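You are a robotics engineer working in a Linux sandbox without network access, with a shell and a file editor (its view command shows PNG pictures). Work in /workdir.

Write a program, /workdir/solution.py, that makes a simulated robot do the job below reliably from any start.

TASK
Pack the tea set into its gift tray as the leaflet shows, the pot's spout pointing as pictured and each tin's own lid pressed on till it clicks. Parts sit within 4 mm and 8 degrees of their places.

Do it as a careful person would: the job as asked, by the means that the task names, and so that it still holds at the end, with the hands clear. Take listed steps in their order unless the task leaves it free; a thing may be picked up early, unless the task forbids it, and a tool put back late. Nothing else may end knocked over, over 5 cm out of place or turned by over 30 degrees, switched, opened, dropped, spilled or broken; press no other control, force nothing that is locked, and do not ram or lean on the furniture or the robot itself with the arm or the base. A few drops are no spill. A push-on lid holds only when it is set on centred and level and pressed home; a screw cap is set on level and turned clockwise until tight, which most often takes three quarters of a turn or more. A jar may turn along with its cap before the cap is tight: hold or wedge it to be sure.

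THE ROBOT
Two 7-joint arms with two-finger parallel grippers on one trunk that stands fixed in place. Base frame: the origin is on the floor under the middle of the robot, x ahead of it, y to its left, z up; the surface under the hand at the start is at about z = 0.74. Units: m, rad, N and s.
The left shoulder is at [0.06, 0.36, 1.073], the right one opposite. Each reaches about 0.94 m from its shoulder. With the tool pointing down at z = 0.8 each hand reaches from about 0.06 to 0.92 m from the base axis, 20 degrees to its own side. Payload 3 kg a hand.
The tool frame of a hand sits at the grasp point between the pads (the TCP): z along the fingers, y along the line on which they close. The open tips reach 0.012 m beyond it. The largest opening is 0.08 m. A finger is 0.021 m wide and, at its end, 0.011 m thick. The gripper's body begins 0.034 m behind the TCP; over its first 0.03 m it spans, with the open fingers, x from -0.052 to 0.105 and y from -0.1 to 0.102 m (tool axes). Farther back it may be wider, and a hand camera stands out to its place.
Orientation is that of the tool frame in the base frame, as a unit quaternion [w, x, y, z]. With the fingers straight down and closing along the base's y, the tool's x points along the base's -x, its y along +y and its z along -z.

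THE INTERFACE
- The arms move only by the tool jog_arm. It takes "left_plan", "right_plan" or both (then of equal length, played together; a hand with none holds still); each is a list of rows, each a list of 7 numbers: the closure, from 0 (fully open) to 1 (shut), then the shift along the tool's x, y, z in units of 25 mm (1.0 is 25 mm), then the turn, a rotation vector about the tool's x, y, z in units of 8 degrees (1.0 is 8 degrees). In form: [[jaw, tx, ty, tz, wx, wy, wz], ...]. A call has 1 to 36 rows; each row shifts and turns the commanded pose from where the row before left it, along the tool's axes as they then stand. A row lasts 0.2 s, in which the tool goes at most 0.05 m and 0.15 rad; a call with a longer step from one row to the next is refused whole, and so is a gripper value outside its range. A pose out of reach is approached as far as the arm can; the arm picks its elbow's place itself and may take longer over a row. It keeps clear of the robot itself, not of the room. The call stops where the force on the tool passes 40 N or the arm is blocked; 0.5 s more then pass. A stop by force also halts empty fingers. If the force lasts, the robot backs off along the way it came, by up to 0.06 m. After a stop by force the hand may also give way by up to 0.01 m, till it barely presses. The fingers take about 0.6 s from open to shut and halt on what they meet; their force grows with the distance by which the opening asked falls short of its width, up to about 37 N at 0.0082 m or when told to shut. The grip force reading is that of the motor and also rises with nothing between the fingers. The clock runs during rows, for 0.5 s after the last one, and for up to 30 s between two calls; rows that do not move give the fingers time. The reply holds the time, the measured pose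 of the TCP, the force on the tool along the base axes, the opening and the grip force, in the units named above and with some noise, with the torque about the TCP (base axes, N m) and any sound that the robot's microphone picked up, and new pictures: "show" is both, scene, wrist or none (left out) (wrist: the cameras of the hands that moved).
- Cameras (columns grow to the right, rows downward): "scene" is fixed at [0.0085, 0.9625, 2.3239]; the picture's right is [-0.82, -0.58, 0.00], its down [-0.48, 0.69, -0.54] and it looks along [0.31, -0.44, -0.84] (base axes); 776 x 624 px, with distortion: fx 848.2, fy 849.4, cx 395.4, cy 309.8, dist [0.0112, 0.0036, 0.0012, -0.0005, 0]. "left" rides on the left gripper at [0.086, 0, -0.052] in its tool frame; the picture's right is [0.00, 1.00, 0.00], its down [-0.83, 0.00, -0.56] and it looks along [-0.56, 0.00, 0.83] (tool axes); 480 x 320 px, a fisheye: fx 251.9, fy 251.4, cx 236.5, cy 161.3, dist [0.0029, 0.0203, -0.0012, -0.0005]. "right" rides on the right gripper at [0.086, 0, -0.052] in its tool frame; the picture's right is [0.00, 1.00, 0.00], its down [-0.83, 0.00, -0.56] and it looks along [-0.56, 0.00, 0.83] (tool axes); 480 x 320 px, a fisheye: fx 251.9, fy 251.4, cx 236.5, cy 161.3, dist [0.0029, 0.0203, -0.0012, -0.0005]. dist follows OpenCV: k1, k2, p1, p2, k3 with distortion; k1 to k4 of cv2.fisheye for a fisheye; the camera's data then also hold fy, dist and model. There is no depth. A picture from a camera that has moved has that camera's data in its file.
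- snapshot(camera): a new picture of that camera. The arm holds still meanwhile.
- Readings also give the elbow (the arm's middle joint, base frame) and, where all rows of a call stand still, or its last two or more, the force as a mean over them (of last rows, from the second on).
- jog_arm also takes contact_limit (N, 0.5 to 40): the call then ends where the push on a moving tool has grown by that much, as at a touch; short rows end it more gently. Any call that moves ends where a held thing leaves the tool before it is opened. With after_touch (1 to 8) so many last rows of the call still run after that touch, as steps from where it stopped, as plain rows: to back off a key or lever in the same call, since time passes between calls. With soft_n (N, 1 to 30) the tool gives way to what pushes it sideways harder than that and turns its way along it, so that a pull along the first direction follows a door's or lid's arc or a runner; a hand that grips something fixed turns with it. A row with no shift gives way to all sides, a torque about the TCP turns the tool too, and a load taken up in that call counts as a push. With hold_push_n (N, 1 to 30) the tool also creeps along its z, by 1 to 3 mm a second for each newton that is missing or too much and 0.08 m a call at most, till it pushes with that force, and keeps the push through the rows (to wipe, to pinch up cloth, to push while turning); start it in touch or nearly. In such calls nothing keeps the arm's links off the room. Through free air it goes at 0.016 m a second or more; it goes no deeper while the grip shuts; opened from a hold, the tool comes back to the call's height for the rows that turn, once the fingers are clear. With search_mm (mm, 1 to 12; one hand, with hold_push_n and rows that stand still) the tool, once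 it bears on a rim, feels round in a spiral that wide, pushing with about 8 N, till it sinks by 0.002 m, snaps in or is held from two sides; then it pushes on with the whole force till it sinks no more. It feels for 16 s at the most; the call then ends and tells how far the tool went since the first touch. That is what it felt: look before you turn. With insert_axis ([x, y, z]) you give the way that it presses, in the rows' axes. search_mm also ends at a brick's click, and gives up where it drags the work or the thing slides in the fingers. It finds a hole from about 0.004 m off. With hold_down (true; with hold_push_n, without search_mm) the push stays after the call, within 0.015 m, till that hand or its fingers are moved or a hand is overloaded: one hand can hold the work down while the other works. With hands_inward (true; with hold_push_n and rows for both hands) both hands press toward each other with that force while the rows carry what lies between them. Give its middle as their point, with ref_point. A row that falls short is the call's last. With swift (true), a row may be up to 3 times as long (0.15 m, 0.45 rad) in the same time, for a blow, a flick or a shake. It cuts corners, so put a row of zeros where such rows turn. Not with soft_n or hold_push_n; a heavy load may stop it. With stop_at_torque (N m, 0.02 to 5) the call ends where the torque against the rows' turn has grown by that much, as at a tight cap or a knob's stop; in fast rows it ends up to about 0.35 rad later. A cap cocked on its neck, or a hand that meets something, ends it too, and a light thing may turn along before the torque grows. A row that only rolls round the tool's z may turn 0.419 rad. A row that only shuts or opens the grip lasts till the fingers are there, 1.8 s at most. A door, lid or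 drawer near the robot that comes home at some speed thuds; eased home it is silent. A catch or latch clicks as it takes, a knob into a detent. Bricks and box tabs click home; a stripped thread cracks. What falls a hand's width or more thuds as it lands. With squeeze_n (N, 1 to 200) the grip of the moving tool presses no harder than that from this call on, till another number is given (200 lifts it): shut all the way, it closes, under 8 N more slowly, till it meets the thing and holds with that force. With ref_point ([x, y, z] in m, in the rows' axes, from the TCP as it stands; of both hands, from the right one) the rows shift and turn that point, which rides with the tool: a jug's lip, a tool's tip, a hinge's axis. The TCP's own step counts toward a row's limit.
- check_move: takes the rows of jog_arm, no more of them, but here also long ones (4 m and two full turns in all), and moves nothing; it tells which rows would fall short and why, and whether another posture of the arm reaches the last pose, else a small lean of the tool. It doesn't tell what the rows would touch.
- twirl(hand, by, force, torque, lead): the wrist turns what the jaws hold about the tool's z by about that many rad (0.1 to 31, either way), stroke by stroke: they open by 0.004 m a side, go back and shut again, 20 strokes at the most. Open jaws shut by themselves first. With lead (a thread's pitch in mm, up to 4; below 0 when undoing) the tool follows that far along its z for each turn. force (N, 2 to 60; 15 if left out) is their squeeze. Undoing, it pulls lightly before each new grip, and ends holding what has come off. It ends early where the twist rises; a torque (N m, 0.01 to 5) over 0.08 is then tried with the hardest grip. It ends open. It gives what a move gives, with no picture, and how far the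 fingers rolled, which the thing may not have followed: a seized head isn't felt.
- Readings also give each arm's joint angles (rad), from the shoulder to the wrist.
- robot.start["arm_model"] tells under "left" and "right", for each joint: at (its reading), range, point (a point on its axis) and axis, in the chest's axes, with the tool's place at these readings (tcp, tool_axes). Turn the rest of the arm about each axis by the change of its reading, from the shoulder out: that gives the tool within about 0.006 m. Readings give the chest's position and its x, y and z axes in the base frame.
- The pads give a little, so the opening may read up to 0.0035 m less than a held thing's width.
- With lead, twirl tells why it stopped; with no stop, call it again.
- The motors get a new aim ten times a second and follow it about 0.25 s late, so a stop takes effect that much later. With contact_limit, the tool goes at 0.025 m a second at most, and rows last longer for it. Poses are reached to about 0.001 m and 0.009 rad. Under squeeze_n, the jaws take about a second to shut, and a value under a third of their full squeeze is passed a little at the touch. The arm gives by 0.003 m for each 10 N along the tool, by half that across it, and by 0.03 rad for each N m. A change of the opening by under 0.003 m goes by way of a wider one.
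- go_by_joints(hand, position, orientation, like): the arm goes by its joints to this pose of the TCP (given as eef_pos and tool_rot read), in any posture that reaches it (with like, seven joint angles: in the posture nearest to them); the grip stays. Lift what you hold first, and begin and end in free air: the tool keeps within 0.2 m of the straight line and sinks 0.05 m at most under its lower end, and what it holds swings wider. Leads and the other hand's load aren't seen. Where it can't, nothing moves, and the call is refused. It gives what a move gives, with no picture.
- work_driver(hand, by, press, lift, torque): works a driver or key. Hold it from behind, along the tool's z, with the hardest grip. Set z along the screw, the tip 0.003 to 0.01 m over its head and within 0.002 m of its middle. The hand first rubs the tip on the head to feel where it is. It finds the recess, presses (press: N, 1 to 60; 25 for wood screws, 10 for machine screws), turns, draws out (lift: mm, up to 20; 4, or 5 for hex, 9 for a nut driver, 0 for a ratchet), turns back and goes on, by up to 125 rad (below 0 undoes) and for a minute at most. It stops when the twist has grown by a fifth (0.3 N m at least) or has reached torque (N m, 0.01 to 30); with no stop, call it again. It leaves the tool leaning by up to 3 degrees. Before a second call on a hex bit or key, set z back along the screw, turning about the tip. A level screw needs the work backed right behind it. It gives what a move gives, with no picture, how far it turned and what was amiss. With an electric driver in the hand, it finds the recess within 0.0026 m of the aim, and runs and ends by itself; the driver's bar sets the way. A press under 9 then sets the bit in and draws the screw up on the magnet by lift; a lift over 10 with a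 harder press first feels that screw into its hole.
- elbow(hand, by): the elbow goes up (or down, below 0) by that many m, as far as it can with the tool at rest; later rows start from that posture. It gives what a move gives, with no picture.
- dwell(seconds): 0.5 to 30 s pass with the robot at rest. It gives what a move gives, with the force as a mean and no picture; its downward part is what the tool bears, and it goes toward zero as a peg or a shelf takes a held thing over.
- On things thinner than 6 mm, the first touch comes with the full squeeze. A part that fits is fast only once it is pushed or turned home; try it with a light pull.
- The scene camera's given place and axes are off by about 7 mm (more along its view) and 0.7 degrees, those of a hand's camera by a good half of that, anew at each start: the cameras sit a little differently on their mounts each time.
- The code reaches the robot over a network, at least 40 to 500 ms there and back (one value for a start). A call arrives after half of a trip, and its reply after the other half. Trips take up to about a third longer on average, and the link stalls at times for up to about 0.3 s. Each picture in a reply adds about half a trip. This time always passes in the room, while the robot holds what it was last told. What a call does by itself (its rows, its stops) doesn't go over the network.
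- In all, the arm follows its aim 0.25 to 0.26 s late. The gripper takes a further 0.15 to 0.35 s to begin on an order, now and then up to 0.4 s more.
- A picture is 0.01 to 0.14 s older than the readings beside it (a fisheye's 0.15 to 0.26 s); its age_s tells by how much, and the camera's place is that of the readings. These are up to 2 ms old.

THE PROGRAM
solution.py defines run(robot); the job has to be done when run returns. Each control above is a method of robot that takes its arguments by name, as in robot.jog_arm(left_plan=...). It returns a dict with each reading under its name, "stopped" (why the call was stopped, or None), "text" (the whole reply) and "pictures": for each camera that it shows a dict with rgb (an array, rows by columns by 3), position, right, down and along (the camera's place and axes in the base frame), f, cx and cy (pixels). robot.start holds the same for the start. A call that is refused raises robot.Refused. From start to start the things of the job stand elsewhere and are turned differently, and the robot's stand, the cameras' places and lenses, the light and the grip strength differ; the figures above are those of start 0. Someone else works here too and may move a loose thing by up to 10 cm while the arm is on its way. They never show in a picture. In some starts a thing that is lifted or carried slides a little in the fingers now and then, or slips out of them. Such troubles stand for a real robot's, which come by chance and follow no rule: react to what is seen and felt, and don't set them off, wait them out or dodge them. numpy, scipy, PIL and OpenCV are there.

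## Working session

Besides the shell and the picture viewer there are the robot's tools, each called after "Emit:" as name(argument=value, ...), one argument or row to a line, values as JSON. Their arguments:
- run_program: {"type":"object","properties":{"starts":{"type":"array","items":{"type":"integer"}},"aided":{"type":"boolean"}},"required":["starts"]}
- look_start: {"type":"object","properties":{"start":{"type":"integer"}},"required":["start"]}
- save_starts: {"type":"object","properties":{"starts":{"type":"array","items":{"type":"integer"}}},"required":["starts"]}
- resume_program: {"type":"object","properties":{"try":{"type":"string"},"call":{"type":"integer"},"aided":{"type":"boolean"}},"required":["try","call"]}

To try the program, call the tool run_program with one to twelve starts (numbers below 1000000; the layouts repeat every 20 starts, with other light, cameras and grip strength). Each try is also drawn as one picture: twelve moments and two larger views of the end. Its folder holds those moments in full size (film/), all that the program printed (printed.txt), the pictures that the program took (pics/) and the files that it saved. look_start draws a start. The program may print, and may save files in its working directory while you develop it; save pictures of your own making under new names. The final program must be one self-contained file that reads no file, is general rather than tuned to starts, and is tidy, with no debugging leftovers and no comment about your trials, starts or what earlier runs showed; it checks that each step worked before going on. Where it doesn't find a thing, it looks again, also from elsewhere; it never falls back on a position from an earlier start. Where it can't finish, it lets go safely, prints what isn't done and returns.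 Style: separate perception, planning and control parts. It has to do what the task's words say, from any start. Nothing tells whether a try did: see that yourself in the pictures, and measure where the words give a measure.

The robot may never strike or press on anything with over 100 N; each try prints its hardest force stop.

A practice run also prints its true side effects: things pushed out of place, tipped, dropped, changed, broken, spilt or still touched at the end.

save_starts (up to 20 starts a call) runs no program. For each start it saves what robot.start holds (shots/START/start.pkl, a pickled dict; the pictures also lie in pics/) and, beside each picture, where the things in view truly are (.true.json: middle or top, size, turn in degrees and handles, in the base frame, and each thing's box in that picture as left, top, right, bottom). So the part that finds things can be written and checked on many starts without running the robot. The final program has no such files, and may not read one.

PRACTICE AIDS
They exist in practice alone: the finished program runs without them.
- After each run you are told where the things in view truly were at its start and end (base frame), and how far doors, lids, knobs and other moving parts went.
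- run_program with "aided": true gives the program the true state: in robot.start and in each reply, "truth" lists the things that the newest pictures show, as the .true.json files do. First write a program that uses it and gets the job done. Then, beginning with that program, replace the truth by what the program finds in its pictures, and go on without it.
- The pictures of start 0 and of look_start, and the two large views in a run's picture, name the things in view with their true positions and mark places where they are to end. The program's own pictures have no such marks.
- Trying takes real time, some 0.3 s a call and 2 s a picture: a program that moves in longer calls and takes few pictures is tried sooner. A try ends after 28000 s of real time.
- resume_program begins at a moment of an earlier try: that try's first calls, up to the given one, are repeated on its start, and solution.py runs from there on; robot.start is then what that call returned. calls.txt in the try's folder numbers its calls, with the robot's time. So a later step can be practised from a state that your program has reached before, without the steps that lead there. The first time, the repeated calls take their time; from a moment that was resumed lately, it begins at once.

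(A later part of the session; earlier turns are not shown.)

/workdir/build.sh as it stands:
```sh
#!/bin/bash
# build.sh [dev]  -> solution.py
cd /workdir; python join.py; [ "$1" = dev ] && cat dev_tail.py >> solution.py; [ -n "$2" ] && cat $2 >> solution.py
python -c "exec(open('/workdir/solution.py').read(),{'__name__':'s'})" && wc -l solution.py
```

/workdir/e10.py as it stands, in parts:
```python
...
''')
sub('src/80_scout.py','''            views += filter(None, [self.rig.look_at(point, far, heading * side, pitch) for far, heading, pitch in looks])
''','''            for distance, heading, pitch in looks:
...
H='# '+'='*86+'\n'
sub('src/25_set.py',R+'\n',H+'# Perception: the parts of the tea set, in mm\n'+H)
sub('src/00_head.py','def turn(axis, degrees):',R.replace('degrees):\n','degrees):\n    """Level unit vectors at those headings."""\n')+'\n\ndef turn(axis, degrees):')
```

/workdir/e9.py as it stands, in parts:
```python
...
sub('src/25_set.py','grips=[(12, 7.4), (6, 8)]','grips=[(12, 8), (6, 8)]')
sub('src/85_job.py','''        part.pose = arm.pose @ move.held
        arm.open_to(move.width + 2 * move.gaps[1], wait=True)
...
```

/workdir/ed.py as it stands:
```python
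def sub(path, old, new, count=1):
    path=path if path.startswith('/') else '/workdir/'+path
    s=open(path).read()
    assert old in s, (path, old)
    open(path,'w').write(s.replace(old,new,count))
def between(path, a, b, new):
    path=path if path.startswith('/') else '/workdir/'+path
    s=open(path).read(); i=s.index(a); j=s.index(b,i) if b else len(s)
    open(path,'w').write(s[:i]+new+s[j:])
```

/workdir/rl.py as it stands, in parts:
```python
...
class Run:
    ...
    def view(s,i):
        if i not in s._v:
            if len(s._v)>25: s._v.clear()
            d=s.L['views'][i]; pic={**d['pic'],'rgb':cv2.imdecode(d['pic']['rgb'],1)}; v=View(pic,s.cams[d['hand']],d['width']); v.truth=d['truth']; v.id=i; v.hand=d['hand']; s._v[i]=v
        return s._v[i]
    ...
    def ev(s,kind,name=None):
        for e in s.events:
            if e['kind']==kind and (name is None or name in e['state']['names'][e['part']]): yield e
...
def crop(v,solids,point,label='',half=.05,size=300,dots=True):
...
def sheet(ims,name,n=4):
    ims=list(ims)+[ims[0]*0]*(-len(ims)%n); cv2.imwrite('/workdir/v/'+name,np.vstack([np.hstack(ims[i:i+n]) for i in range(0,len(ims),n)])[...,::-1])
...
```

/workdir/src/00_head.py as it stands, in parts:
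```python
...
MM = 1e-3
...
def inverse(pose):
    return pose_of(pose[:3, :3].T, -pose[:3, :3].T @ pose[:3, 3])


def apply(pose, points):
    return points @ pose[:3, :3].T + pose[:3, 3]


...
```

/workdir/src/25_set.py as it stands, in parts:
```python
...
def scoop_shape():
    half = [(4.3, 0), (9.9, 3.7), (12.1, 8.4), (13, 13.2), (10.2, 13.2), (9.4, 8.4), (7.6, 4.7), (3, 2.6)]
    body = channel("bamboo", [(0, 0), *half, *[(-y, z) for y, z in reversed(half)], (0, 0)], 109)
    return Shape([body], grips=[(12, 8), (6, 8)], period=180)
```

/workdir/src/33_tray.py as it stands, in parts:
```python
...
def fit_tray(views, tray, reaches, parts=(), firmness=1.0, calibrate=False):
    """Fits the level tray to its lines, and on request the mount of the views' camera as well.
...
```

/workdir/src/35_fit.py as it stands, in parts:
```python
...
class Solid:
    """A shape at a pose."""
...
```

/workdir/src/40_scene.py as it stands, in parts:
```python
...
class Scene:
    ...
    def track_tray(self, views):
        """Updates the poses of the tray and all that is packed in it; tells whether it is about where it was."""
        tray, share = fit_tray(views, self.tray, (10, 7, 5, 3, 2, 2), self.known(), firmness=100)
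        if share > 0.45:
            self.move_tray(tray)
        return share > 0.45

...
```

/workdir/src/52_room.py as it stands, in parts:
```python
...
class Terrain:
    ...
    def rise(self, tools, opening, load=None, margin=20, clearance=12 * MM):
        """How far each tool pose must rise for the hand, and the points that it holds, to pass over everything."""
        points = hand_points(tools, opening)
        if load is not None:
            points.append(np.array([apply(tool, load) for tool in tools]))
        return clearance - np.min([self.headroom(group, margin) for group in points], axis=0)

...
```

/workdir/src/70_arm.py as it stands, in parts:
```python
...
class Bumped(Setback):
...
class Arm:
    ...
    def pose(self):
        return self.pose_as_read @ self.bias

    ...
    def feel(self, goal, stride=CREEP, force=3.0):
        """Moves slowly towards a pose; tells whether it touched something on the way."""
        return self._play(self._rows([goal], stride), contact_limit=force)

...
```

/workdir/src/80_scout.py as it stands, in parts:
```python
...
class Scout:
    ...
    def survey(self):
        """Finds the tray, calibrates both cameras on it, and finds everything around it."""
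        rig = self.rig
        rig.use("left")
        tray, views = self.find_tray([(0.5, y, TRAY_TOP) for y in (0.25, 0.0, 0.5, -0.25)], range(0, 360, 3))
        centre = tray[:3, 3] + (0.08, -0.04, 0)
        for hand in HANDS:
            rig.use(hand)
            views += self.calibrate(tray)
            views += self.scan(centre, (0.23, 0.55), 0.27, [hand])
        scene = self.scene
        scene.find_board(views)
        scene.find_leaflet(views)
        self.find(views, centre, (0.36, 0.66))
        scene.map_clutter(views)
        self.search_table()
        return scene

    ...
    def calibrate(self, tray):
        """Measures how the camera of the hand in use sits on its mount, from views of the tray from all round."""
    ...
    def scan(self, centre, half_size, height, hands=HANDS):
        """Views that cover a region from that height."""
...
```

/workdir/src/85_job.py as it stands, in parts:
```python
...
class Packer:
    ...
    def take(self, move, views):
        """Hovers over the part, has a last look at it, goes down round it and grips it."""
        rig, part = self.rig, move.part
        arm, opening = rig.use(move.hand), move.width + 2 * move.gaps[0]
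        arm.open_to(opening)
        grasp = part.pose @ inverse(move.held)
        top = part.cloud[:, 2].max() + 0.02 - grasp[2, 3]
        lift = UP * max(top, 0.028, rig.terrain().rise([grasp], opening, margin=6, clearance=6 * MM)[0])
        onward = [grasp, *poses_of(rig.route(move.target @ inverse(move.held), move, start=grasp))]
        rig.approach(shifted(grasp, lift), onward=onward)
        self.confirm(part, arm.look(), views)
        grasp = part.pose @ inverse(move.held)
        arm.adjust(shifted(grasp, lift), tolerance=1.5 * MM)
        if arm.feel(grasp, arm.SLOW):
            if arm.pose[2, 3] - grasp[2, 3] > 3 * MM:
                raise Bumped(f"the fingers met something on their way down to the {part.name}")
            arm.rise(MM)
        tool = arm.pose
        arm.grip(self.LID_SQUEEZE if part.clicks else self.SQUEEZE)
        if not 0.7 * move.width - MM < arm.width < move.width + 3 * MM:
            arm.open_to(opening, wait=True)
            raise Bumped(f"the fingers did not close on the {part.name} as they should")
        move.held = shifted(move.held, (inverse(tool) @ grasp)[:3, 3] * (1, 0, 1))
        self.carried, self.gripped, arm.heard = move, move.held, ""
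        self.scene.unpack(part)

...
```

```bash
cd /workdir; cat > e11.py <<'E'
from ed import *
sub('src/80_scout.py','''            views += self.calibrate(tray)
            views += self.scan(centre, (0.23, 0.55), 0.27, [hand])
        scene = self.scene
''','''            own = self.calibrate(tray) + self.scan(centre, (0.23, 0.55), 0.27, [hand])
            fit_tray(own, self.scene.tray, (5, 3, 2, 2, 1.5), calibrate=True)  # the mount's roll needs views far apart
            views += own
        scene = self.scene
        scene.track_tray(views)
''')
sub('src/25_set.py','grips=[(12, 8), (6, 8)]','grips=[(12, 7.6), (6, 8)]')
sub('src/85_job.py','''        if arm.feel(grasp, arm.SLOW):
            if arm.pose[2, 3] - grasp[2, 3] > 3 * MM:
''','''        if arm.feel(grasp, arm.SLOW) or abs(arm.pose[2, 3] - grasp[2, 3]) > 0.8 * MM and arm.feel(grasp):
            if arm.pose[2, 3] - grasp[2, 3] > 3 * MM:
''')
E
python e11.py; ./build.sh; python lint.py; grep -n "def take" -A30 src/85_job.py; cat > a99.py <<'E'
import glob,re,numpy as np
z=[float(m.group(1)) for d in glob.glob('runs/01[678]_*') for m in re.finditer(r'feel touched False miss \(\S+,\S+,(\S+)\)',open(d+'/dev.txt').read())]
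z=np.array(z); print(len(z),z.mean(),z.std(),(abs(z)>.8).mean(),np.percentile(z,[0,1,5,95,99,100]))
E
python a99.py
```

```text
2567 solution.py
unused local material_shares layer
unused local material_shares layer
unused local colour_map layer
unused local colour_map layer
96:    def take(self, move, views):
97-        """Hovers over the part, has a last look at it, goes down round it and grips it."""
98-        rig, part = self.rig, move.part
99-        arm, opening = rig.use(move.hand), move.width + 2 * move.gaps[0]
100-        arm.open_to(opening)
101-        grasp = part.pose @ inverse(move.held)
102-        top = part.cloud[:, 2].max() + 0.02 - grasp[2, 3]
103-        lift = UP * max(top, 0.028, rig.terrain().rise([grasp], opening, margin=6, clearance=6 * MM)[0])
104-        onward = [grasp, *poses_of(rig.route(move.target @ inverse(move.held), move, start=grasp))]
105-        rig.approach(shifted(grasp, lift), onward=onward)
106-        self.confirm(part, arm.look(), views)
107-        grasp = part.pose @ inverse(move.held)
108-        arm.adjust(shifted(grasp, lift), tolerance=1.5 * MM)
109-        if arm.feel(grasp, arm.SLOW) or abs(arm.pose[2, 3] - grasp[2, 3]) > 0.8 * MM and arm.feel(grasp):
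110-            if arm.pose[2, 3] - grasp[2, 3] > 3 * MM:
111-                raise Bumped(f"the fingers met something on their way down to the {part.name}")
112-            arm.rise(MM)
113-        tool = arm.pose
114-        arm.grip(self.LID_SQUEEZE if part.clicks else self.SQUEEZE)
115-        if not 0.7 * move.width - MM < arm.width < move.width + 3 * MM:
116-            arm.open_to(opening, wait=True)
117-            raise Bumped(f"the fingers did not close on the {part.name} as they should")
118-        move.held = shifted(move.held, (inverse(tool) @ grasp)[:3, 3] * (1, 0, 1))
119-        self.carried, self.gripped, arm.heard = move, move.held, ""
120-        self.scene.unpack(part)
121-
122-    def confirm(self, part, view, earlier_views):
123-        """Makes sure that a part is still there, and measures it once more."""
124-        before, part.pose = part.pose, self.scene.remeasure(part, [view, *earlier_views]).pose
125-        if self.scene.shows(view, part) < (0.12 if part in self.doubted else 0.25):
126-            self.doubted.add(part)
649 -0.012942989214175664 0.7210154614647233 0.2465331278890601 [-2.1 -1.6 -1.2  1.2  1.8  2.2]
```

```bash
cd /workdir; cat > e12.py <<'E'
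from ed import *
sub('src/85_job.py','''        if arm.feel(grasp, arm.SLOW) or abs(arm.pose[2, 3] - grasp[2, 3]) > 0.8 * MM and arm.feel(grasp):
            if arm.pose[2, 3] - grasp[2, 3] > 3 * MM:
                raise Bumped(f"the fingers met something on their way down to the {part.name}")
            arm.rise(MM)
        tool = arm.pose
''','''        self.reach_down(grasp, part)
        tool = arm.pose
''')
sub('src/85_job.py','''    def confirm(self, part, view, earlier_views):
''','''    def reach_down(self, grasp, part):
        """Lowers the open fingers round a part, to just the height of the grasp."""
        arm = self.rig.arm
        touched = arm.feel(grasp, arm.SLOW)
        if not touched and abs(arm.pose[2, 3] - grasp[2, 3]) > 0.8 * MM:
            touched = arm.feel(grasp)
        if touched:
            if arm.pose[2, 3] - grasp[2, 3] > 3 * MM:
                raise Bumped(f"the fingers met something on their way down to the {part.name}")
            arm.rise(MM)

    def confirm(self, part, view, earlier_views):
''')
E
python e12.py; ./build.sh; python lint.py; ./build.sh dev
```

```text
2575 solution.py
unused local material_shares layer
unused local material_shares layer
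unused local colour_map layer
unused local colour_map layer
2714 solution.py
```

Emit:
run_program(
  starts=[621,622,625,626,628,629,630,632,634,636],
  aided=true,
)

```text
start 621: the program ran to its end; ended at 1110 s after 669 calls; force stops 0; side effects: none; picture: runs/019_start621/film.png
truly, at the start (base frame, m): green tasting cup middle [0.508, 0.236, 0.769], turned 104.0 degrees; white tasting cup middle [0.414, 0.351, 0.769], turned -170.0 degrees; blue tasting cup middle [0.663, 0.094, 0.769], turned -136.0 degrees; blue tasting cup middle [0.735, 0.411, 0.758], turned -86.0 degrees; white tasting cup middle [0.391, 0.254, 0.769], turned -80.0 degrees; green tasting cup middle [0.578, 0.257, 0.769], turned -88.0 degrees; small clay pot middle [0.421, -0.264, 0.774], turned 160.0 degrees; small clay pot lid middle [0.709, -0.136, 0.764], turned -78.0 degrees; cream sharing jug middle [0.653, 0.254, 0.778], turned 81.0 degrees; small red tin middle [0.568, -0.284, 0.774], turned -105.0 degrees; small green tin middle [0.691, -0.254, 0.774], turned -11.0 degrees; small black tin middle [0.687, -0.429, 0.767], turned -95.0 degrees; bamboo leaf scoop middle [0.696, -0.039, 0.759], turned -117.0 degrees; clay tortoise middle [0.7, 0.329, 0.768], turned -111.0 degrees; red tin lid middle [0.663, -0.359, 0.759], turned 146.0 degrees; green tin lid middle [0.543, -0.42, 0.753], turned 130.0 degrees
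truly, at the end (base frame, m): green tasting cup middle [0.425, -0.141, 0.776], turned 105.0 degrees; white tasting cup middle [0.425, -0.083, 0.776], turned -170.0 degrees; blue tasting cup middle [0.424, 0.034, 0.776], turned -134.0 degrees; blue tasting cup middle [0.425, -0.022, 0.776], turned -38.0 degrees; white tasting cup middle [0.426, 0.093, 0.776], turned -80.0 degrees; green tasting cup middle [0.424, 0.149, 0.776], turned -89.0 degrees; small clay pot middle [0.551, 0.119, 0.781], turned -90.0 degrees; small clay pot lid middle [0.55, 0.119, 0.808], turned -78.0 degrees; cream sharing jug middle [0.557, 0.027, 0.785], turned -88.0 degrees; small red tin middle [0.56, -0.038, 0.781], turned -92.0 degrees; small green tin middle [0.559, -0.088, 0.781], turned -91.0 degrees; small black tin middle [0.56, -0.142, 0.781], turned -92.0 degrees; bamboo leaf scoop middle [0.49, -0.094, 0.772], turned -90.0 degrees; clay tortoise middle [0.488, 0.017, 0.775], turned -90.0 degrees; red tin lid middle [0.56, -0.038, 0.802], turned 145.0 degrees; green tin lid middle [0.559, -0.088, 0.802], turned 160.0 degrees
The tea set is packed.
1629 end: cpu 108 s, 157 views

start 622: the program ran to its end; ended at 1089 s after 714 calls; force stops 0; side effects: none; picture: runs/019_start622/film.png
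truly, at the start (base frame, m): green tasting cup middle [0.556, 0.457, 0.769], turned 117.0 degrees; white tasting cup middle [0.305, 0.579, 0.769], turned 87.0 degrees; blue tasting cup middle [0.485, 0.533, 0.769], turned -96.0 degrees; blue tasting cup middle [0.389, 0.597, 0.769], turned 14.0 degrees; white tasting cup middle [0.32, 0.512, 0.769], turned 84.0 degrees; green tasting cup middle [0.636, 0.542, 0.757], turned 130.0 degrees; small clay pot middle [0.328, -0.111, 0.774], turned 169.0 degrees; small clay pot lid middle [0.61, 0.195, 0.764], turned 9.0 degrees; cream sharing jug middle [0.56, 0.56, 0.778], turned -90.0 degrees; small red tin middle [0.421, -0.11, 0.774], turned -114.0 degrees; small green tin middle [0.49, -0.132, 0.774], turned -6.0 degrees; small black tin middle [0.482, -0.247, 0.759], turned 1.0 degrees; bamboo leaf scoop middle [0.56, 0.205, 0.759], turned -90.0 degrees; clay tortoise middle [0.542, 0.34, 0.768], turned -166.0 degrees; red tin lid middle [0.413, -0.21, 0.757], turned -170.0 degrees; green tin lid middle [0.569, -0.161, 0.759], turned -46.0 degrees
truly, at the end (base frame, m): green tasting cup middle [0.325, 0.351, 0.776], turned 118.0 degrees; white tasting cup middle [0.325, 0.119, 0.776], turned 88.0 degrees; blue tasting cup middle [0.325, 0.234, 0.776], turned -116.0 degrees; blue tasting cup middle [0.325, 0.175, 0.776], turned 13.0 degrees; white tasting cup middle [0.325, 0.292, 0.776], turned -35.0 degrees; small clay pot middle [0.449, 0.319, 0.781], turned -89.0 degrees; small clay pot lid middle [0.449, 0.318, 0.808], turned 9.0 degrees; cream sharing jug middle [0.459, 0.227, 0.785], turned -89.0 degrees; small red tin middle [0.458, 0.162, 0.781], turned -92.0 degrees; small green tin middle [0.46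, 0.11, 0.781], turned 87.0 degrees; small black tin middle [0.46, 0.06, 0.781], turned -89.0 degrees; bamboo leaf scoop middle [0.39, 0.108, 0.772], turned -90.0 degrees; clay tortoise middle [0.389, 0.217, 0.775], turned -90.0 degrees; red tin lid middle [0.458, 0.162, 0.802], turned -13.0 degrees; green tin lid middle [0.46, 0.11, 0.802], turned -47.0 degrees; black tin lid middle [0.46, 0.06, 0.802], turned -44.0 degrees
Setback: the green tin is turned otherwise than it seemed
Setback: the green tin is turned otherwise than it seemed
The tea set is packed.
1669 end: cpu 121 s, 174 views

start 625: the program ran to its end; ended at 3148 s after 2102 calls; force stops 0; side effects: none; picture: runs/019_start625/film.png
truly, at the start (base frame, m): green tasting cup middle [0.447, 0.533, 0.769], turned -90.0 degrees; white tasting cup middle [0.338, 0.609, 0.769], turned 87.0 degrees; blue tasting cup middle [0.487, 0.621, 0.769], turned -23.0 degrees; blue tasting cup middle [0.705, 0.578, 0.757], turned 98.0 degrees; white tasting cup middle [0.365, 0.533, 0.769], turned -90.0 degrees; green tasting cup middle [0.595, 0.494, 0.769], turned -18.0 degrees; small clay pot middle [0.326, -0.102, 0.774], turned 102.0 degrees; small clay pot lid middle [0.486, -0.152, 0.764], turned 144.0 degrees; cream sharing jug middle [0.612, 0.64, 0.778], turned 22.0 degrees; small red tin middle [0.632, 0.0, 0.774], turned 46.0 degrees; small green tin middle [0.596, -0.087, 0.774], turned 98.0 degrees; small black tin middle [0.644, 0.161, 0.774], turned -70.0 degrees; bamboo leaf scoop middle [0.647, 0.275, 0.759], turned -112.0 degrees; clay tortoise middle [0.66, 0.502, 0.768], turned -176.0 degrees; red tin lid middle [0.647, -0.147, 0.759], turned 111.0 degrees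; green tin lid middle [0.431, -0.078, 0.759], turned 81.0 degrees
truly, at the end (base frame, m): green tasting cup middle [0.375, 0.11, 0.776], turned -91.0 degrees; white tasting cup middle [0.375, 0.168, 0.776], turned 86.0 degrees; blue tasting cup middle [0.375, 0.284, 0.776], turned -23.0 degrees; blue tasting cup middle [0.375, 0.226, 0.776], turned 88.0 degrees; white tasting cup middle [0.375, 0.342, 0.776], turned -89.0 degrees; green tasting cup middle [0.375, 0.401, 0.776], turned 36.0 degrees; small clay pot middle [0.5, 0.37, 0.781], turned -89.0 degrees; small clay pot lid middle [0.501, 0.369, 0.808], turned 153.0 degrees; cream sharing jug middle [0.508, 0.276, 0.785], turned -89.0 degrees; small red tin middle [0.509, 0.213, 0.781], turned 91.0 degrees; small green tin middle [0.51, 0.161, 0.781], turned 87.0 degrees; small black tin middle [0.509, 0.108, 0.781], turned -93.0 degrees; bamboo leaf scoop middle [0.439, 0.157, 0.772], turned -90.0 degrees; clay tortoise middle [0.437, 0.267, 0.775], turned -91.0 degrees; red tin lid middle [0.509, 0.213, 0.802], turned 110.0 degrees; green tin lid middle [0.51, 0.161, 0.802], turned 116.0 degrees
Setback: the part has left the fingers
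Setback: the lid of the pot is nowhere to be seen
Setback: the lid of the pot is nowhere to be seen
Setback: the lid of the pot is nowhere to be seen
Setback: the lid of the green tin may no longer be where it was
Setback: things have been moved
Setback: the part has left the fingers
Setback: the part has left the fingers
Setback: the lid of the pot is nowhere to be seen
Setback: the lid of the pot is nowhere to be seen
Setback: the lid of the pot is nowhere to be seen
Setback: the lid of the pot is nowhere to be seen
Not packed: lid of the pot
,**k))
                                                               ~^^^^^^^^^^^^^^^^^
  File "solution.py", line 2704, in _
    DEV['packer']=self; return old(self)
                               ~~~^^^^^^
  File "solution.py", line 2325, in run
    if self.attempt(self.scout.check_tray) and all(part.packed for part in self.scene.parts):
       ~~~~~~~~~~~~^^^^^^^^^^^^^^^^^^^^^^^
  File "solution.py", line 2604, in <lambda>
    old=getattr(cls,name); setattr(cls,name,lambda self,*a,**k:f(old,self,*a,**k))
                                                               ~^^^^^^^^^^^^^^^^^
  File "solution.py", line 2686, in _
    if (time.time()-T0>BUDGET or DEV['n']>110) and not DEV.get('abort'): DEV['abort']=1; raise RuntimeError('DEV ABORT')
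                                                                                         ^^^^^^^^^^^^^^^^^^^^^^^^^^^^^^^
RuntimeError: DEV ABORT

3986 end: cpu 239 s, 595 views

start 626: the program ran to its end; ended at 1054 s after 570 calls; force stops 0; side effects: none; picture: runs/019_start626/film.png
truly, at the start (base frame, m): green tasting cup middle [0.422, 0.447, 0.769], turned -3.0 degrees; white tasting cup middle [0.518, 0.464, 0.769], turned 90.0 degrees; blue tasting cup middle [0.704, 0.576, 0.757], turned -117.0 degrees; blue tasting cup middle [0.324, 0.575, 0.769], turned -83.0 degrees; white tasting cup middle [0.326, 0.485, 0.769], turned 24.0 degrees; green tasting cup middle [0.609, 0.558, 0.769], turned -98.0 degrees; small clay pot middle [0.351, -0.082, 0.774], turned -152.0 degrees; small clay pot lid middle [0.637, 0.013, 0.764], turned -128.0 degrees; cream sharing jug middle [0.608, 0.329, 0.778], turned 124.0 degrees; small red tin middle [0.46, -0.086, 0.774], turned -135.0 degrees; small green tin middle [0.589, -0.056, 0.774], turned -82.0 degrees; small black tin middle [0.659, -0.116, 0.774], turned -9.0 degrees; bamboo leaf scoop middle [0.636, 0.156, 0.759], turned -95.0 degrees; clay tortoise middle [0.634, 0.441, 0.768], turned -32.0 degrees; red tin lid middle [0.46, -0.213, 0.755], turned -125.0 degrees; green tin lid middle [0.53, -0.14, 0.759], turned 90.0 degrees
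truly, at the end (base frame, m): green tasting cup middle [0.375, 0.35, 0.776], turned -2.0 degrees; white tasting cup middle [0.375, 0.292, 0.776], turned 91.0 degrees; blue tasting cup middle [0.375, 0.175, 0.776], turned -118.0 degrees; blue tasting cup middle [0.376, 0.234, 0.776], turned -83.0 degrees; white tasting cup middle [0.375, 0.116, 0.776], turned -57.0 degrees; green tasting cup middle [0.376, 0.061, 0.776], turned -98.0 degrees; small clay pot middle [0.501, 0.321, 0.781], turned -90.0 degrees; small clay pot lid middle [0.5, 0.319, 0.808], turned -128.0 degrees; cream sharing jug middle [0.509, 0.226, 0.785], turned -87.0 degrees; small red tin middle [0.509, 0.164, 0.781], turned -90.0 degrees; small green tin middle [0.509, 0.112, 0.781], turned -91.0 degrees; small black tin middle [0.51, 0.06, 0.781], turned -88.0 degrees; bamboo leaf scoop middle [0.44, 0.106, 0.772], turned -90.0 degrees; clay tortoise middle [0.437, 0.217, 0.775], turned -89.0 degrees; red tin lid middle [0.509, 0.164, 0.802], turned -124.0 degrees; green tin lid middle [0.509, 0.112, 0.802], turned 88.0 degrees
The tea set is packed.
1550 end: cpu 96 s, 129 views

start 628: the program ran to its end; ended at 1115 s after 649 calls; force stops 0; side effects: none; picture: runs/019_start628/film.png
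truly, at the start (base frame, m): green tasting cup middle [0.601, 0.229, 0.769], turned 179.0 degrees; white tasting cup middle [0.515, 0.365, 0.769], turned -90.0 degrees; blue tasting cup middle [0.666, 0.337, 0.769], turned 29.0 degrees; blue tasting cup middle [0.58, 0.402, 0.769], turned 12.0 degrees; white tasting cup middle [0.5, 0.293, 0.769], turned 102.0 degrees; green tasting cup middle [0.76, 0.346, 0.769], turned 84.0 degrees; small clay pot middle [0.477, -0.361, 0.774], turned 120.0 degrees; small clay pot lid middle [0.676, -0.25, 0.764], turned 119.0 degrees; cream sharing jug middle [0.787, 0.265, 0.778], turned -168.0 degrees; small red tin middle [0.812, -0.364, 0.774], turned 60.0 degrees; small green tin middle [0.797, -0.25, 0.774], turned 150.0 degrees; small black tin middle [0.685, -0.319, 0.774], turned 170.0 degrees; bamboo leaf scoop middle [0.776, -0.008, 0.759], turned 86.0 degrees; clay tortoise middle [0.594, 0.299, 0.768], turned 141.0 degrees; red tin lid middle [0.704, -0.388, 0.759], turned 150.0 degrees; green tin lid middle [0.587, -0.434, 0.747], turned 33.0 degrees
truly, at the end (base frame, m): green tasting cup middle [0.526, -0.139, 0.776], turned 179.0 degrees; white tasting cup middle [0.526, -0.082, 0.776], turned -90.0 degrees; blue tasting cup middle [0.526, -0.024, 0.776], turned 28.0 degrees; blue tasting cup middle [0.525, 0.033, 0.776], turned 13.0 degrees; white tasting cup middle [0.525, 0.092, 0.776], turned 102.0 degrees; green tasting cup middle [0.525, 0.15, 0.776], turned 84.0 degrees; small clay pot middle [0.652, 0.121, 0.781], turned -91.0 degrees; small clay pot lid middle [0.653, 0.12, 0.808], turned 119.0 degrees; cream sharing jug middle [0.658, 0.027, 0.785], turned -90.0 degrees; small red tin middle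 [0.66, -0.037, 0.781], turned 93.0 degrees; small green tin middle [0.66, -0.088, 0.781], turned 92.0 degrees; small black tin middle [0.659, -0.139, 0.781], turned 92.0 degrees; bamboo leaf scoop middle [0.59, -0.093, 0.772], turned 90.0 degrees; clay tortoise middle [0.589, 0.017, 0.775], turned -90.0 degrees; red tin lid middle [0.66, -0.037, 0.802], turned 152.0 degrees; green tin lid middle [0.66, -0.088, 0.802], turned 34.0 degrees
The tea set is packed.
1619 end: cpu 105 s, 158 views

start 629: the program ran to its end; ended at 1093 s after 611 calls; force stops 0; side effects: none; picture: runs/019_start629/film.png
truly, at the start (base frame, m): green tasting cup middle [0.378, 0.29, 0.769], turned 88.0 degrees; white tasting cup middle [0.326, 0.452, 0.769], turned 23.0 degrees; blue tasting cup middle [0.652, 0.447, 0.757], turned 110.0 degrees; blue tasting cup middle [0.471, 0.36, 0.769], turned -38.0 degrees; white tasting cup middle [0.326, 0.364, 0.769], turned -174.0 degrees; green tasting cup middle [0.553, 0.287, 0.769], turned -81.0 degrees; small clay pot middle [0.34, -0.218, 0.774], turned -89.0 degrees; small clay pot lid middle [0.609, -0.062, 0.764], turned 176.0 degrees; cream sharing jug middle [0.577, 0.383, 0.778], turned 52.0 degrees; small red tin middle [0.518, -0.219, 0.774], turned -157.0 degrees; small green tin middle [0.412, -0.405, 0.759], turned 3.0 degrees; small black tin middle [0.271, -0.281, 0.774], turned 48.0 degrees; bamboo leaf scoop middle [0.543, -0.048, 0.759], turned 81.0 degrees; clay tortoise middle [0.475, 0.436, 0.768], turned 69.0 degrees; red tin lid middle [0.354, -0.336, 0.759], turned 87.0 degrees; green tin lid middle [0.562, -0.352, 0.759], turned -172.0 degrees
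truly, at the end (base frame, m): green tasting cup middle [0.324, -0.09, 0.776], turned 89.0 degrees; white tasting cup middle [0.324, -0.03, 0.776], turned -48.0 degrees; blue tasting cup middle [0.325, 0.026, 0.776], turned 110.0 degrees; blue tasting cup middle [0.325, 0.085, 0.776], turned -40.0 degrees; white tasting cup middle [0.325, 0.144, 0.776], turned 125.0 degrees; green tasting cup middle [0.324, 0.2, 0.776], turned -81.0 degrees; small clay pot middle [0.451, 0.171, 0.781], turned -91.0 degrees; small clay pot lid middle [0.452, 0.17, 0.808], turned 176.0 degrees; cream sharing jug middle [0.459, 0.077, 0.785], turned -89.0 degrees; small red tin middle [0.46, 0.013, 0.781], turned -92.0 degrees; small green tin middle [0.458, -0.038, 0.781], turned -89.0 degrees; small black tin middle [0.46, -0.09, 0.781], turned -87.0 degrees; bamboo leaf scoop middle [0.39, -0.044, 0.772], turned 90.0 degrees; clay tortoise middle [0.388, 0.067, 0.775], turned -91.0 degrees; red tin lid middle [0.46, 0.013, 0.802], turned -173.0 degrees; green tin lid middle [0.458, -0.038, 0.802], turned -172.0 degrees
The tea set is packed.
1629 end: cpu 103 s, 135 views

start 630: the program ran to its end; ended at 1061 s after 599 calls; force stops 0; side effects: none; picture: runs/019_start630/film.png
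truly, at the start (base frame, m): green tasting cup middle [0.566, 0.48, 0.769], turned 4.0 degrees; white tasting cup middle [0.489, 0.557, 0.769], turned 147.0 degrees; blue tasting cup middle [0.644, 0.47, 0.769], turned 2.0 degrees; blue tasting cup middle [0.717, 0.589, 0.769], turned 169.0 degrees; white tasting cup middle [0.48, 0.451, 0.769], turned -137.0 degrees; green tasting cup middle [0.628, 0.603, 0.769], turned -67.0 degrees; small clay pot middle [0.496, -0.055, 0.774], turned -1.0 degrees; small clay pot lid middle [0.62, -0.176, 0.764], turned -44.0 degrees; cream sharing jug middle [0.73, 0.5, 0.778], turned -104.0 degrees; small red tin middle [0.788, -0.204, 0.767], turned 58.0 degrees; small green tin middle [0.758, 0.015, 0.774], turned 88.0 degrees; small black tin middle [0.545, -0.246, 0.759], turned 0.0 degrees; bamboo leaf scoop middle [0.71, 0.205, 0.759], turned -90.0 degrees; clay tortoise middle [0.749, 0.342, 0.768], turned 100.0 degrees; red tin lid middle [0.685, -0.212, 0.755], turned 43.0 degrees; green tin lid middle [0.703, -0.067, 0.759], turned -74.0 degrees
truly, at the end (base frame, m): green tasting cup middle [0.475, 0.35, 0.776], turned 4.0 degrees; white tasting cup middle [0.474, 0.118, 0.776], turned 147.0 degrees; blue tasting cup middle [0.473, 0.235, 0.776], turned 2.0 degrees; blue tasting cup middle [0.474, 0.176, 0.776], turned 168.0 degrees; white tasting cup middle [0.476, 0.292, 0.776], turned -136.0 degrees; green tasting cup middle [0.474, 0.06, 0.776], turned -68.0 degrees; small clay pot middle [0.599, 0.319, 0.781], turned -90.0 degrees; small clay pot lid middle [0.599, 0.319, 0.808], turned -44.0 degrees; cream sharing jug middle [0.607, 0.229, 0.785], turned -88.0 degrees; small red tin middle [0.609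, 0.164, 0.781], turned 92.0 degrees; small green tin middle [0.61, 0.111, 0.781], turned 92.0 degrees; small black tin middle [0.61, 0.058, 0.781], turned -91.0 degrees; bamboo leaf scoop middle [0.539, 0.107, 0.772], turned -90.0 degrees; clay tortoise middle [0.537, 0.218, 0.775], turned -90.0 degrees; red tin lid middle [0.609, 0.164, 0.802], turned 87.0 degrees; green tin lid middle [0.61, 0.111, 0.802], turned -73.0 degrees
The tea set is packed.
1574 end: cpu 101 s, 132 views

start 632: the program ran to its end; ended at 997 s after 579 calls; force stops 0; side effects: none; picture: runs/019_start632/film.png
truly, at the start (base frame, m): green tasting cup middle [0.385, 0.373, 0.769], turned -62.0 degrees; white tasting cup middle [0.27, 0.425, 0.769], turned 141.0 degrees; blue tasting cup middle [0.467, 0.336, 0.769], turned -106.0 degrees; blue tasting cup middle [0.64, 0.474, 0.757], turned 128.0 degrees; white tasting cup middle [0.556, 0.368, 0.769], turned 27.0 degrees; green tasting cup middle [0.421, 0.453, 0.769], turned 150.0 degrees; small clay pot middle [0.304, -0.222, 0.774], turned 168.0 degrees; small clay pot lid middle [0.573, 0.001, 0.764], turned -112.0 degrees; cream sharing jug middle [0.549, 0.507, 0.778], turned 144.0 degrees; small red tin middle [0.613, -0.061, 0.774], turned 98.0 degrees; small green tin middle [0.443, -0.127, 0.774], turned -7.0 degrees; small black tin middle [0.656, -0.351, 0.759], turned 96.0 degrees; bamboo leaf scoop middle [0.56, 0.105, 0.759], turned -90.0 degrees; clay tortoise middle [0.603, 0.289, 0.768], turned 85.0 degrees; red tin lid middle [0.432, -0.212, 0.759], turned -88.0 degrees; green tin lid middle [0.494, -0.222, 0.759], turned 143.0 degrees
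truly, at the end (base frame, m): green tasting cup middle [0.324, 0.25, 0.776], turned -82.0 degrees; white tasting cup middle [0.325, 0.019, 0.776], turned 31.0 degrees; blue tasting cup middle [0.326, 0.134, 0.776], turned -105.0 degrees; blue tasting cup middle [0.325, 0.077, 0.776], turned 128.0 degrees; white tasting cup middle [0.325, 0.192, 0.776], turned 27.0 degrees; green tasting cup middle [0.325, -0.04, 0.776], turned 150.0 degrees; small clay pot middle [0.45, 0.221, 0.781], turned -88.0 degrees; small clay pot lid middle [0.45, 0.22, 0.808], turned -113.0 degrees; cream sharing jug middle [0.46, 0.127, 0.785], turned -90.0 degrees; small red tin middle [0.46, 0.063, 0.781], turned 90.0 degrees; small green tin middle [0.46, 0.01, 0.781], turned -89.0 degrees; small black tin middle [0.46, -0.041, 0.781], turned -86.0 degrees; bamboo leaf scoop middle [0.389, 0.008, 0.772], turned -90.0 degrees; clay tortoise middle [0.389, 0.118, 0.775], turned -90.0 degrees; red tin lid middle [0.46, 0.063, 0.802], turned -108.0 degrees; green tin lid middle [0.46, 0.01, 0.802], turned 143.0 degrees
The tea set is packed.
1424 end: cpu 91 s, 131 views

start 634: the program ran to its end; ended at 1513 s after 840 calls; force stops 0; side effects: none; picture: runs/019_start634/film.png
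truly, at the start (base frame, m): green tasting cup middle [0.408, 0.406, 0.769], turned -175.0 degrees; white tasting cup middle [0.763, 0.386, 0.758], turned 151.0 degrees; blue tasting cup middle [0.593, 0.367, 0.769], turned 171.0 degrees; blue tasting cup middle [0.501, 0.347, 0.769], turned 82.0 degrees; white tasting cup middle [0.409, 0.298, 0.769], turned 35.0 degrees; green tasting cup middle [0.674, 0.348, 0.769], turned 22.0 degrees; small clay pot middle [0.415, -0.235, 0.774], turned -65.0 degrees; small clay pot lid middle [0.468, -0.369, 0.757], turned 146.0 degrees; cream sharing jug middle [0.738, 0.436, 0.766], turned -89.0 degrees; small red tin middle [0.573, -0.262, 0.774], turned -94.0 degrees; small green tin middle [0.685, -0.264, 0.774], turned -111.0 degrees; small black tin middle [0.396, -0.334, 0.774], turned 132.0 degrees; bamboo leaf scoop middle [0.66, 0.055, 0.759], turned -90.0 degrees; clay tortoise middle [0.699, 0.194, 0.768], turned -74.0 degrees; red tin lid middle [0.574, -0.197, 0.759], turned -105.0 degrees; green tin lid middle [0.599, -0.364, 0.755], turned 141.0 degrees
truly, at the end (base frame, m): green tasting cup middle [0.424, -0.088, 0.776], turned -175.0 degrees; white tasting cup middle [0.426, -0.029, 0.776], turned 159.0 degrees; blue tasting cup middle [0.426, 0.026, 0.776], turned 171.0 degrees; blue tasting cup middle [0.425, 0.083, 0.776], turned 84.0 degrees; white tasting cup middle [0.426, 0.142, 0.776], turned 36.0 degrees; green tasting cup middle [0.425, 0.2, 0.776], turned 23.0 degrees; small clay pot middle [0.552, 0.169, 0.781], turned -90.0 degrees; small clay pot lid middle [0.552, 0.167, 0.808], turned 100.0 degrees; cream sharing jug middle [0.56, 0.076, 0.785], turned -89.0 degrees; small red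 tin middle [0.559, 0.015, 0.781], turned -89.0 degrees; small green tin middle [0.559, -0.037, 0.781], turned -88.0 degrees; small black tin middle [0.559, -0.09, 0.781], turned 89.0 degrees; bamboo leaf scoop middle [0.634, 0.135, 0.759], turned -91.0 degrees; clay tortoise middle [0.488, 0.067, 0.775], turned -89.0 degrees; red tin lid middle [0.559, 0.015, 0.802], turned -105.0 degrees; green tin lid middle [0.559, -0.037, 0.802], turned 138.0 degrees
Setback: the scoop may no longer be where it was
Setback: things have been moved
Setback: no hand can take the scoop
Setback: no hand can take the scoop
Setback: no hand can take the scoop
Setback: no hand can take the scoop
Setback: no hand can take the scoop
Setback: no hand can take the scoop
Setback: no hand can take the scoop
Setback: no hand can take the scoop
Setback: no hand can take the scoop
Setback: no hand can take the scoop
Setback: no hand can take the scoop
Setback: no hand can take the scoop
Setback: no hand can take the scoop
Setback: no hand can take the scoop
Setback: no hand can take the scoop
Setback: no hand can take the scoop
Setback: no hand can take the scoop
Setback: no hand can take the scoop
Setback: no hand can take the scoop
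Setback: no hand can take the scoop
Setback: no hand can take the scoop
Setback: no hand can take the scoop
Setback: no hand can take the scoop
Not packed: scoop
2136 end: cpu 205 s, 198 views

start 636: the program ran to its end; ended at 1126 s after 663 calls; force stops 0; side effects: none; picture: runs/019_start636/film.png
truly, at the start (base frame, m): green tasting cup middle [0.576, 0.271, 0.769], turned 12.0 degrees; white tasting cup middle [0.389, 0.456, 0.769], turned 149.0 degrees; blue tasting cup middle [0.283, 0.347, 0.769], turned 123.0 degrees; blue tasting cup middle [0.645, 0.409, 0.757], turned 61.0 degrees; white tasting cup middle [0.412, 0.346, 0.769], turned -34.0 degrees; green tasting cup middle [0.464, 0.443, 0.769], turned -1.0 degrees; small clay pot middle [0.516, -0.374, 0.767], turned 11.0 degrees; small clay pot lid middle [0.587, -0.082, 0.764], turned -71.0 degrees; cream sharing jug middle [0.612, 0.189, 0.778], turned 179.0 degrees; small red tin middle [0.369, -0.266, 0.774], turned 143.0 degrees; small green tin middle [0.669, -0.336, 0.759], turned -99.0 degrees; small black tin middle [0.345, -0.187, 0.774], turned 66.0 degrees; bamboo leaf scoop middle [0.564, 0.025, 0.759], turned 95.0 degrees; clay tortoise middle [0.545, 0.139, 0.768], turned 153.0 degrees; red tin lid middle [0.591, -0.144, 0.759], turned -74.0 degrees; green tin lid middle [0.268, -0.189, 0.759], turned 173.0 degrees
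truly, at the end (base frame, m): green tasting cup middle [0.325, 0.201, 0.776], turned 12.0 degrees; white tasting cup middle [0.325, -0.032, 0.776], turned 149.0 degrees; blue tasting cup middle [0.325, 0.086, 0.776], turned 54.0 degrees; blue tasting cup middle [0.325, 0.026, 0.776], turned 60.0 degrees; white tasting cup middle [0.325, 0.142, 0.776], turned -34.0 degrees; green tasting cup middle [0.325, -0.089, 0.776], turned -1.0 degrees; small clay pot middle [0.45, 0.171, 0.781], turned -89.0 degrees; small clay pot lid middle [0.449, 0.171, 0.808], turned -71.0 degrees; cream sharing jug middle [0.459, 0.078, 0.785], turned -91.0 degrees; small red tin middle [0.458, 0.013, 0.781], turned 89.0 degrees; small green tin middle [0.459, -0.04, 0.781], turned 88.0 degrees; small black tin middle [0.459, -0.091, 0.781], turned 92.0 degrees; bamboo leaf scoop middle [0.39, -0.044, 0.772], turned 90.0 degrees; clay tortoise middle [0.388, 0.066, 0.775], turned -89.0 degrees; red tin lid middle [0.458, 0.013, 0.802], turned -74.0 degrees; green tin lid middle [0.459, -0.04, 0.802], turned -167.0 degrees
The tea set is packed.
1716 end: cpu 107 s, 146 views
```

```bash
cd /workdir; grep -n -B6 -A16 "may no longer" runs/019_start634/dev.txt | cut -c1-170 | head -60; echo; grep -n -B8 -A22 -m1 "SETBACK" runs/019_start625/dev.txt | cut -c1-190; grep -n "examine L-pot" runs/019_start625/dev.txt | awk '$7>0.3 || $8>0.3' | cut -c1-130 | head -30
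```

```text
52- 408 == advance jug
53- 413    elbow right 0.11>0.03 [ 0.2  1.   0.8  1.4 -0.7  1.1 -2.9] [ 0.6  0.8  0.2  1.4 -0.2  0.9 -3.1]
54- 429    review scoop v46 0.88 moved (-0.3,0.6,-0.9) tilt 0 err(-0.3,1.2,-0.9) tilt 0/0 yaw -0
55- 430    move scoop right SPOT [ 0.67 -0.17] from [0.66 0.06] pitch 0>0 head 90>90 w 26.0 gaps (7.0,7.0)
56- 437    TRUTH moved bamboo leaf scoop [0.66  0.055 0.759] [0.634, 0.135, 0.759]
57- 440    refit scoop v48 0.50 moved (-0.4,0.0,0.0) tilt 0 err(25.3,-78.8,-0.9) tilt 0/0 yaw 1
58: 440    SETBACK Setback the scoop may no longer be where it was
59- 442 == advance jug
60- 464    review scoop v49 0.30 moved GONE  
61- 475    elbow right 0.15>0.08 [ 0.  -0.6 -0.8  2.4 -0.5  1.2 -0. ] [-0.3 -0.5 -0.5  2.4 -0.2  1.2 -0.2]
62- 483    SETBACK Setback things have been moved
63- 484 == advance jug
64- 510    review jug v53 0.60 moved (0.2,-0.4,0.1) tilt 0 err(0.0,-0.3,1.3) tilt 0/0 yaw 4
65- 511    move jug left final from [0.74 0.44] pitch -0>0 head -45>-50 w 46.4 gaps (7.0,7.0)
66- 523    refit jug v55 0.61 moved (0.4,0.2,-1.6) tilt 0 err(0.4,-0.1,-0.3) tilt 0/0 yaw 0
67- 530    feel touched False miss (1.9,0.1,-1.7) F [-0.2, -0.3, 0.4]
68- 533    feel touched False miss (-0.5,-0.8,0.8) F [-0.5, -0.5, 0.3]
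69- 535    grip w 44.9 f 13.7
70- 552    held jug v56 0.66 moved (0.1,-0.3,0.3) tilt 1 err(0.6,0.3,0.4) tilt 1/0 yaw -1
71- 552    track v56 True (1.0,-0.8,0.5) yaw -89.9
72- 560    feel touched True miss (1.5,-1.1,8.1) F [0.2, -0.2, 0.5]
73- 567    track v57 True (0.0,-0.2,0.1) yaw -90.0
74- 568    refit jug v57 0.74 moved (-0.1,-0.6,-0.0) tilt 0 err(0.8,-0.8,0.2) tilt 0/0 yaw 0

41- 400    review L-pot v43 0.81 moved (-0.8,-0.6,0.9) tilt 0 err(-0.1,-0.2,0.6) tilt 0/0
42- 402    move L-pot left final from [ 0.49 -0.15] pitch 0>0 head 180>-180 w 11.5 gaps (7.0,7.0)
43- 405    elbow left 0.14>0.04 [-1.5 -0.9  2.3  1.7  0.8  1.   0.3] [-2.  -0.7  2.8  1.8  0.3  0.8  0.6]
44- 414    refit L-pot v45 0.79 moved (-0.1,-0.1,0.7) tilt 0 err(-0.2,-0.3,1.2) tilt 0/0
45- 416    feel touched False miss (0.3,-0.0,0.2) F [-0.2, 0.8, 0.1]
46- 419    grip w 11.0 f 14.3
47- 422    elbow left 0.11>0.07 [-1.7 -0.9  2.5  1.7  0.7  0.8 -2.6] [-1.9 -0.8  2.8  1.7  0.4  0.7 -2.5]
48- 431    reply {} stopped in row 25 (left hand): the held thing left the tool; the commanded pose is now the measured one heard None F [0.5, 0.4, -1.1] at (498.7,370.3,841.4) w 0.0
49: 431    SETBACK Slipped the part has left the fingers
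50- 435 == look_around [0.5  0.37 0.88]
51- 444    elbow left 0.22>0.06 [-1.6 -0.8  1.7  2.4  0.8  1.2 -0.5] [-1.9 -0.2  2.   2.4  0.3  0.9 -0.1]
52- 448    track v46 True (0.2,0.2,0.2) yaw -90.0
53- 450    seated pot True (0.9,-1.0,2.6) tilt 2.6 yaw 0.8
54- 450    review pot v46 0.59 moved (-1.1,-0.3,2.5) tilt 3 err(-0.5,-1.1,2.2) tilt 3/0 yaw 1
55- 464    examine L-pot v48 [0.52 0.37] 0.34 tilt 20 err(5.5,2.1,-18.8) tilt 20/0
56- 466    elbow left 0.12>0.05 [-1.9 -0.4  2.   2.5  0.7  0.6  0.3] [-2.3 -0.2  2.3  2.5  0.3  0.5  0.5]
57- 477    examine L-pot v50 [0.5  0.44] 0.00  
58- 490    examine L-pot v52 [0.38 0.44] 0.00  
59- 497    untwist left [-2.7  1.   2.1  2.3 -0.8  1.5  0.3] [-0.9 -0.4  0.   2.4  0.   1.1 -0.4]
60- 512    examine L-pot v54 [0.55 0.21] 0.00  
61- 522    untwist right [-2.6  1.   2.1  2.3 -0.9  1.5  0.3] [-1.  -0.4  0.   2.4  0.   1.1 -0.4]
62- 537    examine L-pot v56 [0.5  0.37] 0.48 tilt 0 err(-0.5,-0.2,2.0) tilt 0/0
63- 683    examine L-pot v85 [0.52 0.37] 0.27 tilt 111 err(17.8,4.5,-27.8) tilt 111/0
64- 691    untwist left [-2.7  1.   2.1  2.3 -0.8  1.5  0.3] [-1.  -0.4  0.   2.4  0.   1.1 -0.4]
65- 698    elbow right 0.11>0.06 [-1.2 -0.4  2.2  2.3  0.6  0.7  0.4] [-1.5 -0.3  2.5  2.3  0.3  0.6  0.6]
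66- 705    examine L-pot v87 [0.35 0.07] 0.16 tilt 60 err(-141.9,-310.7,-11.1) tilt 60/0
67- 712    examine L-pot v89 [0.34 0.09] 0.16 tilt 65 err(-169.7,-278.2,-20.6) tilt 65/0
68- 726    examine L-pot v91 [0.34 0.21] 0.00  
69- 726 == advance L-pot
70- 738    examine L-pot v93 [0.5  0.37] 0.51 tilt 0 err(-0.1,-0.5,1.7) tilt 0/0
71- 812    elbow right 0.11>0.04 [ 0.4  0.7  0.8  1.8 -0.3  1.   1.3] [0.8 0.6 0.3 1.8 0.1 0.9 1. ]
55: 464    examine L-pot v48 [0.52 0.37] 0.34 tilt 20 err(5.5,2.1,-18.8) tilt 20/0
57: 477    examine L-pot v50 [0.5  0.44] 0.00  
58: 490    examine L-pot v52 [0.38 0.44] 0.00  
62: 537    examine L-pot v56 [0.5  0.37] 0.48 tilt 0 err(-0.5,-0.2,2.0) tilt 0/0
63: 683    examine L-pot v85 [0.52 0.37] 0.27 tilt 111 err(17.8,4.5,-27.8) tilt 111/0
70: 738    examine L-pot v93 [0.5  0.37] 0.51 tilt 0 err(-0.1,-0.5,1.7) tilt 0/0
72: 884    examine L-pot v122 [0.52 0.37] 0.27 tilt 118 err(14.4,-3.6,-23.8) tilt 118/0
78: 963    examine L-pot v130 [0.5  0.37] 0.53 tilt 0 err(-0.1,-0.4,1.3) tilt 0/0
81:1117    examine L-pot v159 [0.52 0.37] 0.25 tilt 69 err(15.8,6.7,-24.0) tilt 69/0
84:1140    examine L-pot v161 [0.34 0.1 ] 0.16 tilt 63 err(-169.8,-277.1,-20.2) tilt 63/0
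85:1151    examine L-pot v163 [0.34 0.07] 0.16 tilt 89 err(-146.1,-306.4,-21.9) tilt 89/0
91:1196    examine L-pot v167 [0.5  0.37] 0.48 tilt 0 err(-0.2,-0.2,1.9) tilt 0/0
92:1352    examine L-pot v196 [0.52 0.37] 0.30 tilt 116 err(14.5,6.9,-24.3) tilt 116/0
95:1377    examine L-pot v198 [0.34 0.09] 0.16 tilt 58 err(-175.2,-284.7,-17.6) tilt 58/0
97:1399    examine L-pot v202 [0.38 0.07] 0.16 tilt 61 err(-119.8,-310.2,-12.6) tilt 61/0
172:1777    examine L-pot v236 [0.52 0.07] 0.16 tilt 62 err(32.2,-306.4,-19.2) tilt 62/0
175:1799    examine L-pot v240 [0.41 0.07] 0.17 tilt 61 err(-82.4,-309.0,-15.8) tilt 61/0
176:1810    examine L-pot v242 [0.34 0.07] 0.15 tilt 79 err(-147.6,-296.8,-18.1) tilt 79/0
178:1830    examine L-pot v244 [0.5  0.37] 0.49 tilt 0 err(-0.0,-0.7,1.5) tilt 0/0
180:1967    examine L-pot v273 [0.52 0.37] 0.26 tilt 73 err(8.9,-2.1,-21.1) tilt 73/0
181:1986    examine L-pot v275 [0.38 0.07] 0.17 tilt 61 err(-121.0,-309.3,-13.6) tilt 61/0
183:1998    examine L-pot v277 [0.33 0.1 ] 0.16 tilt 50 err(-175.9,-283.4,-17.9) tilt 50/0
185:2016    examine L-pot v279 [0.34 0.32] 0.17 tilt 76 err(-164.8,-42.7,-22.7) tilt 76/0
272:2348    examine L-pot v315 [0.34 0.32] 0.15 tilt 77 err(-164.2,-39.2,-24.0) tilt 77/0
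273:2355    examine L-pot v317 [0.34 0.36] 0.16 tilt 79 err(-164.5,-16.6,-18.7) tilt 79/0
274:2364    examine L-pot v319 [0.5  0.37] 0.51 tilt 0 err(0.0,-0.4,1.6) tilt 0/0
275:2477    examine L-pot v348 [0.52 0.37] 0.32 tilt 0 err(3.7,6.9,-16.3) tilt 0/0
276:2492    examine L-pot v350 [0.34 0.1 ] 0.16 tilt 65 err(-169.7,-277.9,-20.0) tilt 65/0
279:2513    examine L-pot v354 [0.38 0.07] 0.17 tilt 60 err(-109.4,-310.5,-11.9) tilt 60/0
333:2771    examine L-pot v384 [0.5  0.37] 0.47 tilt 0 err(-0.5,-0.6,2.3) tilt 0/0
```

```bash
cd /workdir; cat > a100.py <<'E'
from rl import *
ims=[]
r=Run('019_start634'); e=list(r.ev('review','scoop'))[-1]; sc=r.scene(e['state']); p=sc.parts[e['part']]
for i in e['views']: ims.append(crop(r.view(i),[p],p.middle,'634 v%d'%i,half=.1,size=450))
print(p.middle,apply(inverse(sc.tray),p.middle))
r=Run('019_start625')
E=[e for e in r.ev('examine','lid of the pot') if np.linalg.norm(e['place'][:2]-(.5,.37))<.012]
print([(e['views'],round(e['score'],2)) for e in E])
for e in (E[0],E[-1]):
    sc=r.scene(e['state']); p=sc.parts[e['part']]
    for i in e['views']: ims.append(crop(r.view(i),[Solid(p.shape,e['pose'])],np.array([.5,.37,.8]),'625 v%d %.2f'%(i,e['score']),half=.05,size=450))
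sheet(ims,'a.png',3)
E
python a100.py
```

```text
[0.64 0.13 0.76] [-0.08  0.14 -0.01]
[([56, 57], np.float64(0.48)), ([93, 94], np.float64(0.51)), ([130, 131], np.float64(0.53)), ([167, 168], np.float64(0.48)), ([244, 245], np.float64(0.49)), ([319, 320], np.float64(0.51)), ([384, 385], np.float64(0.47)), ([449, 450], np.float64(0.48)), ([486, 487], np.float64(0.48)), ([521, 522], np.float64(0.45)), ([558, 559], np.float64(0.47))]
```

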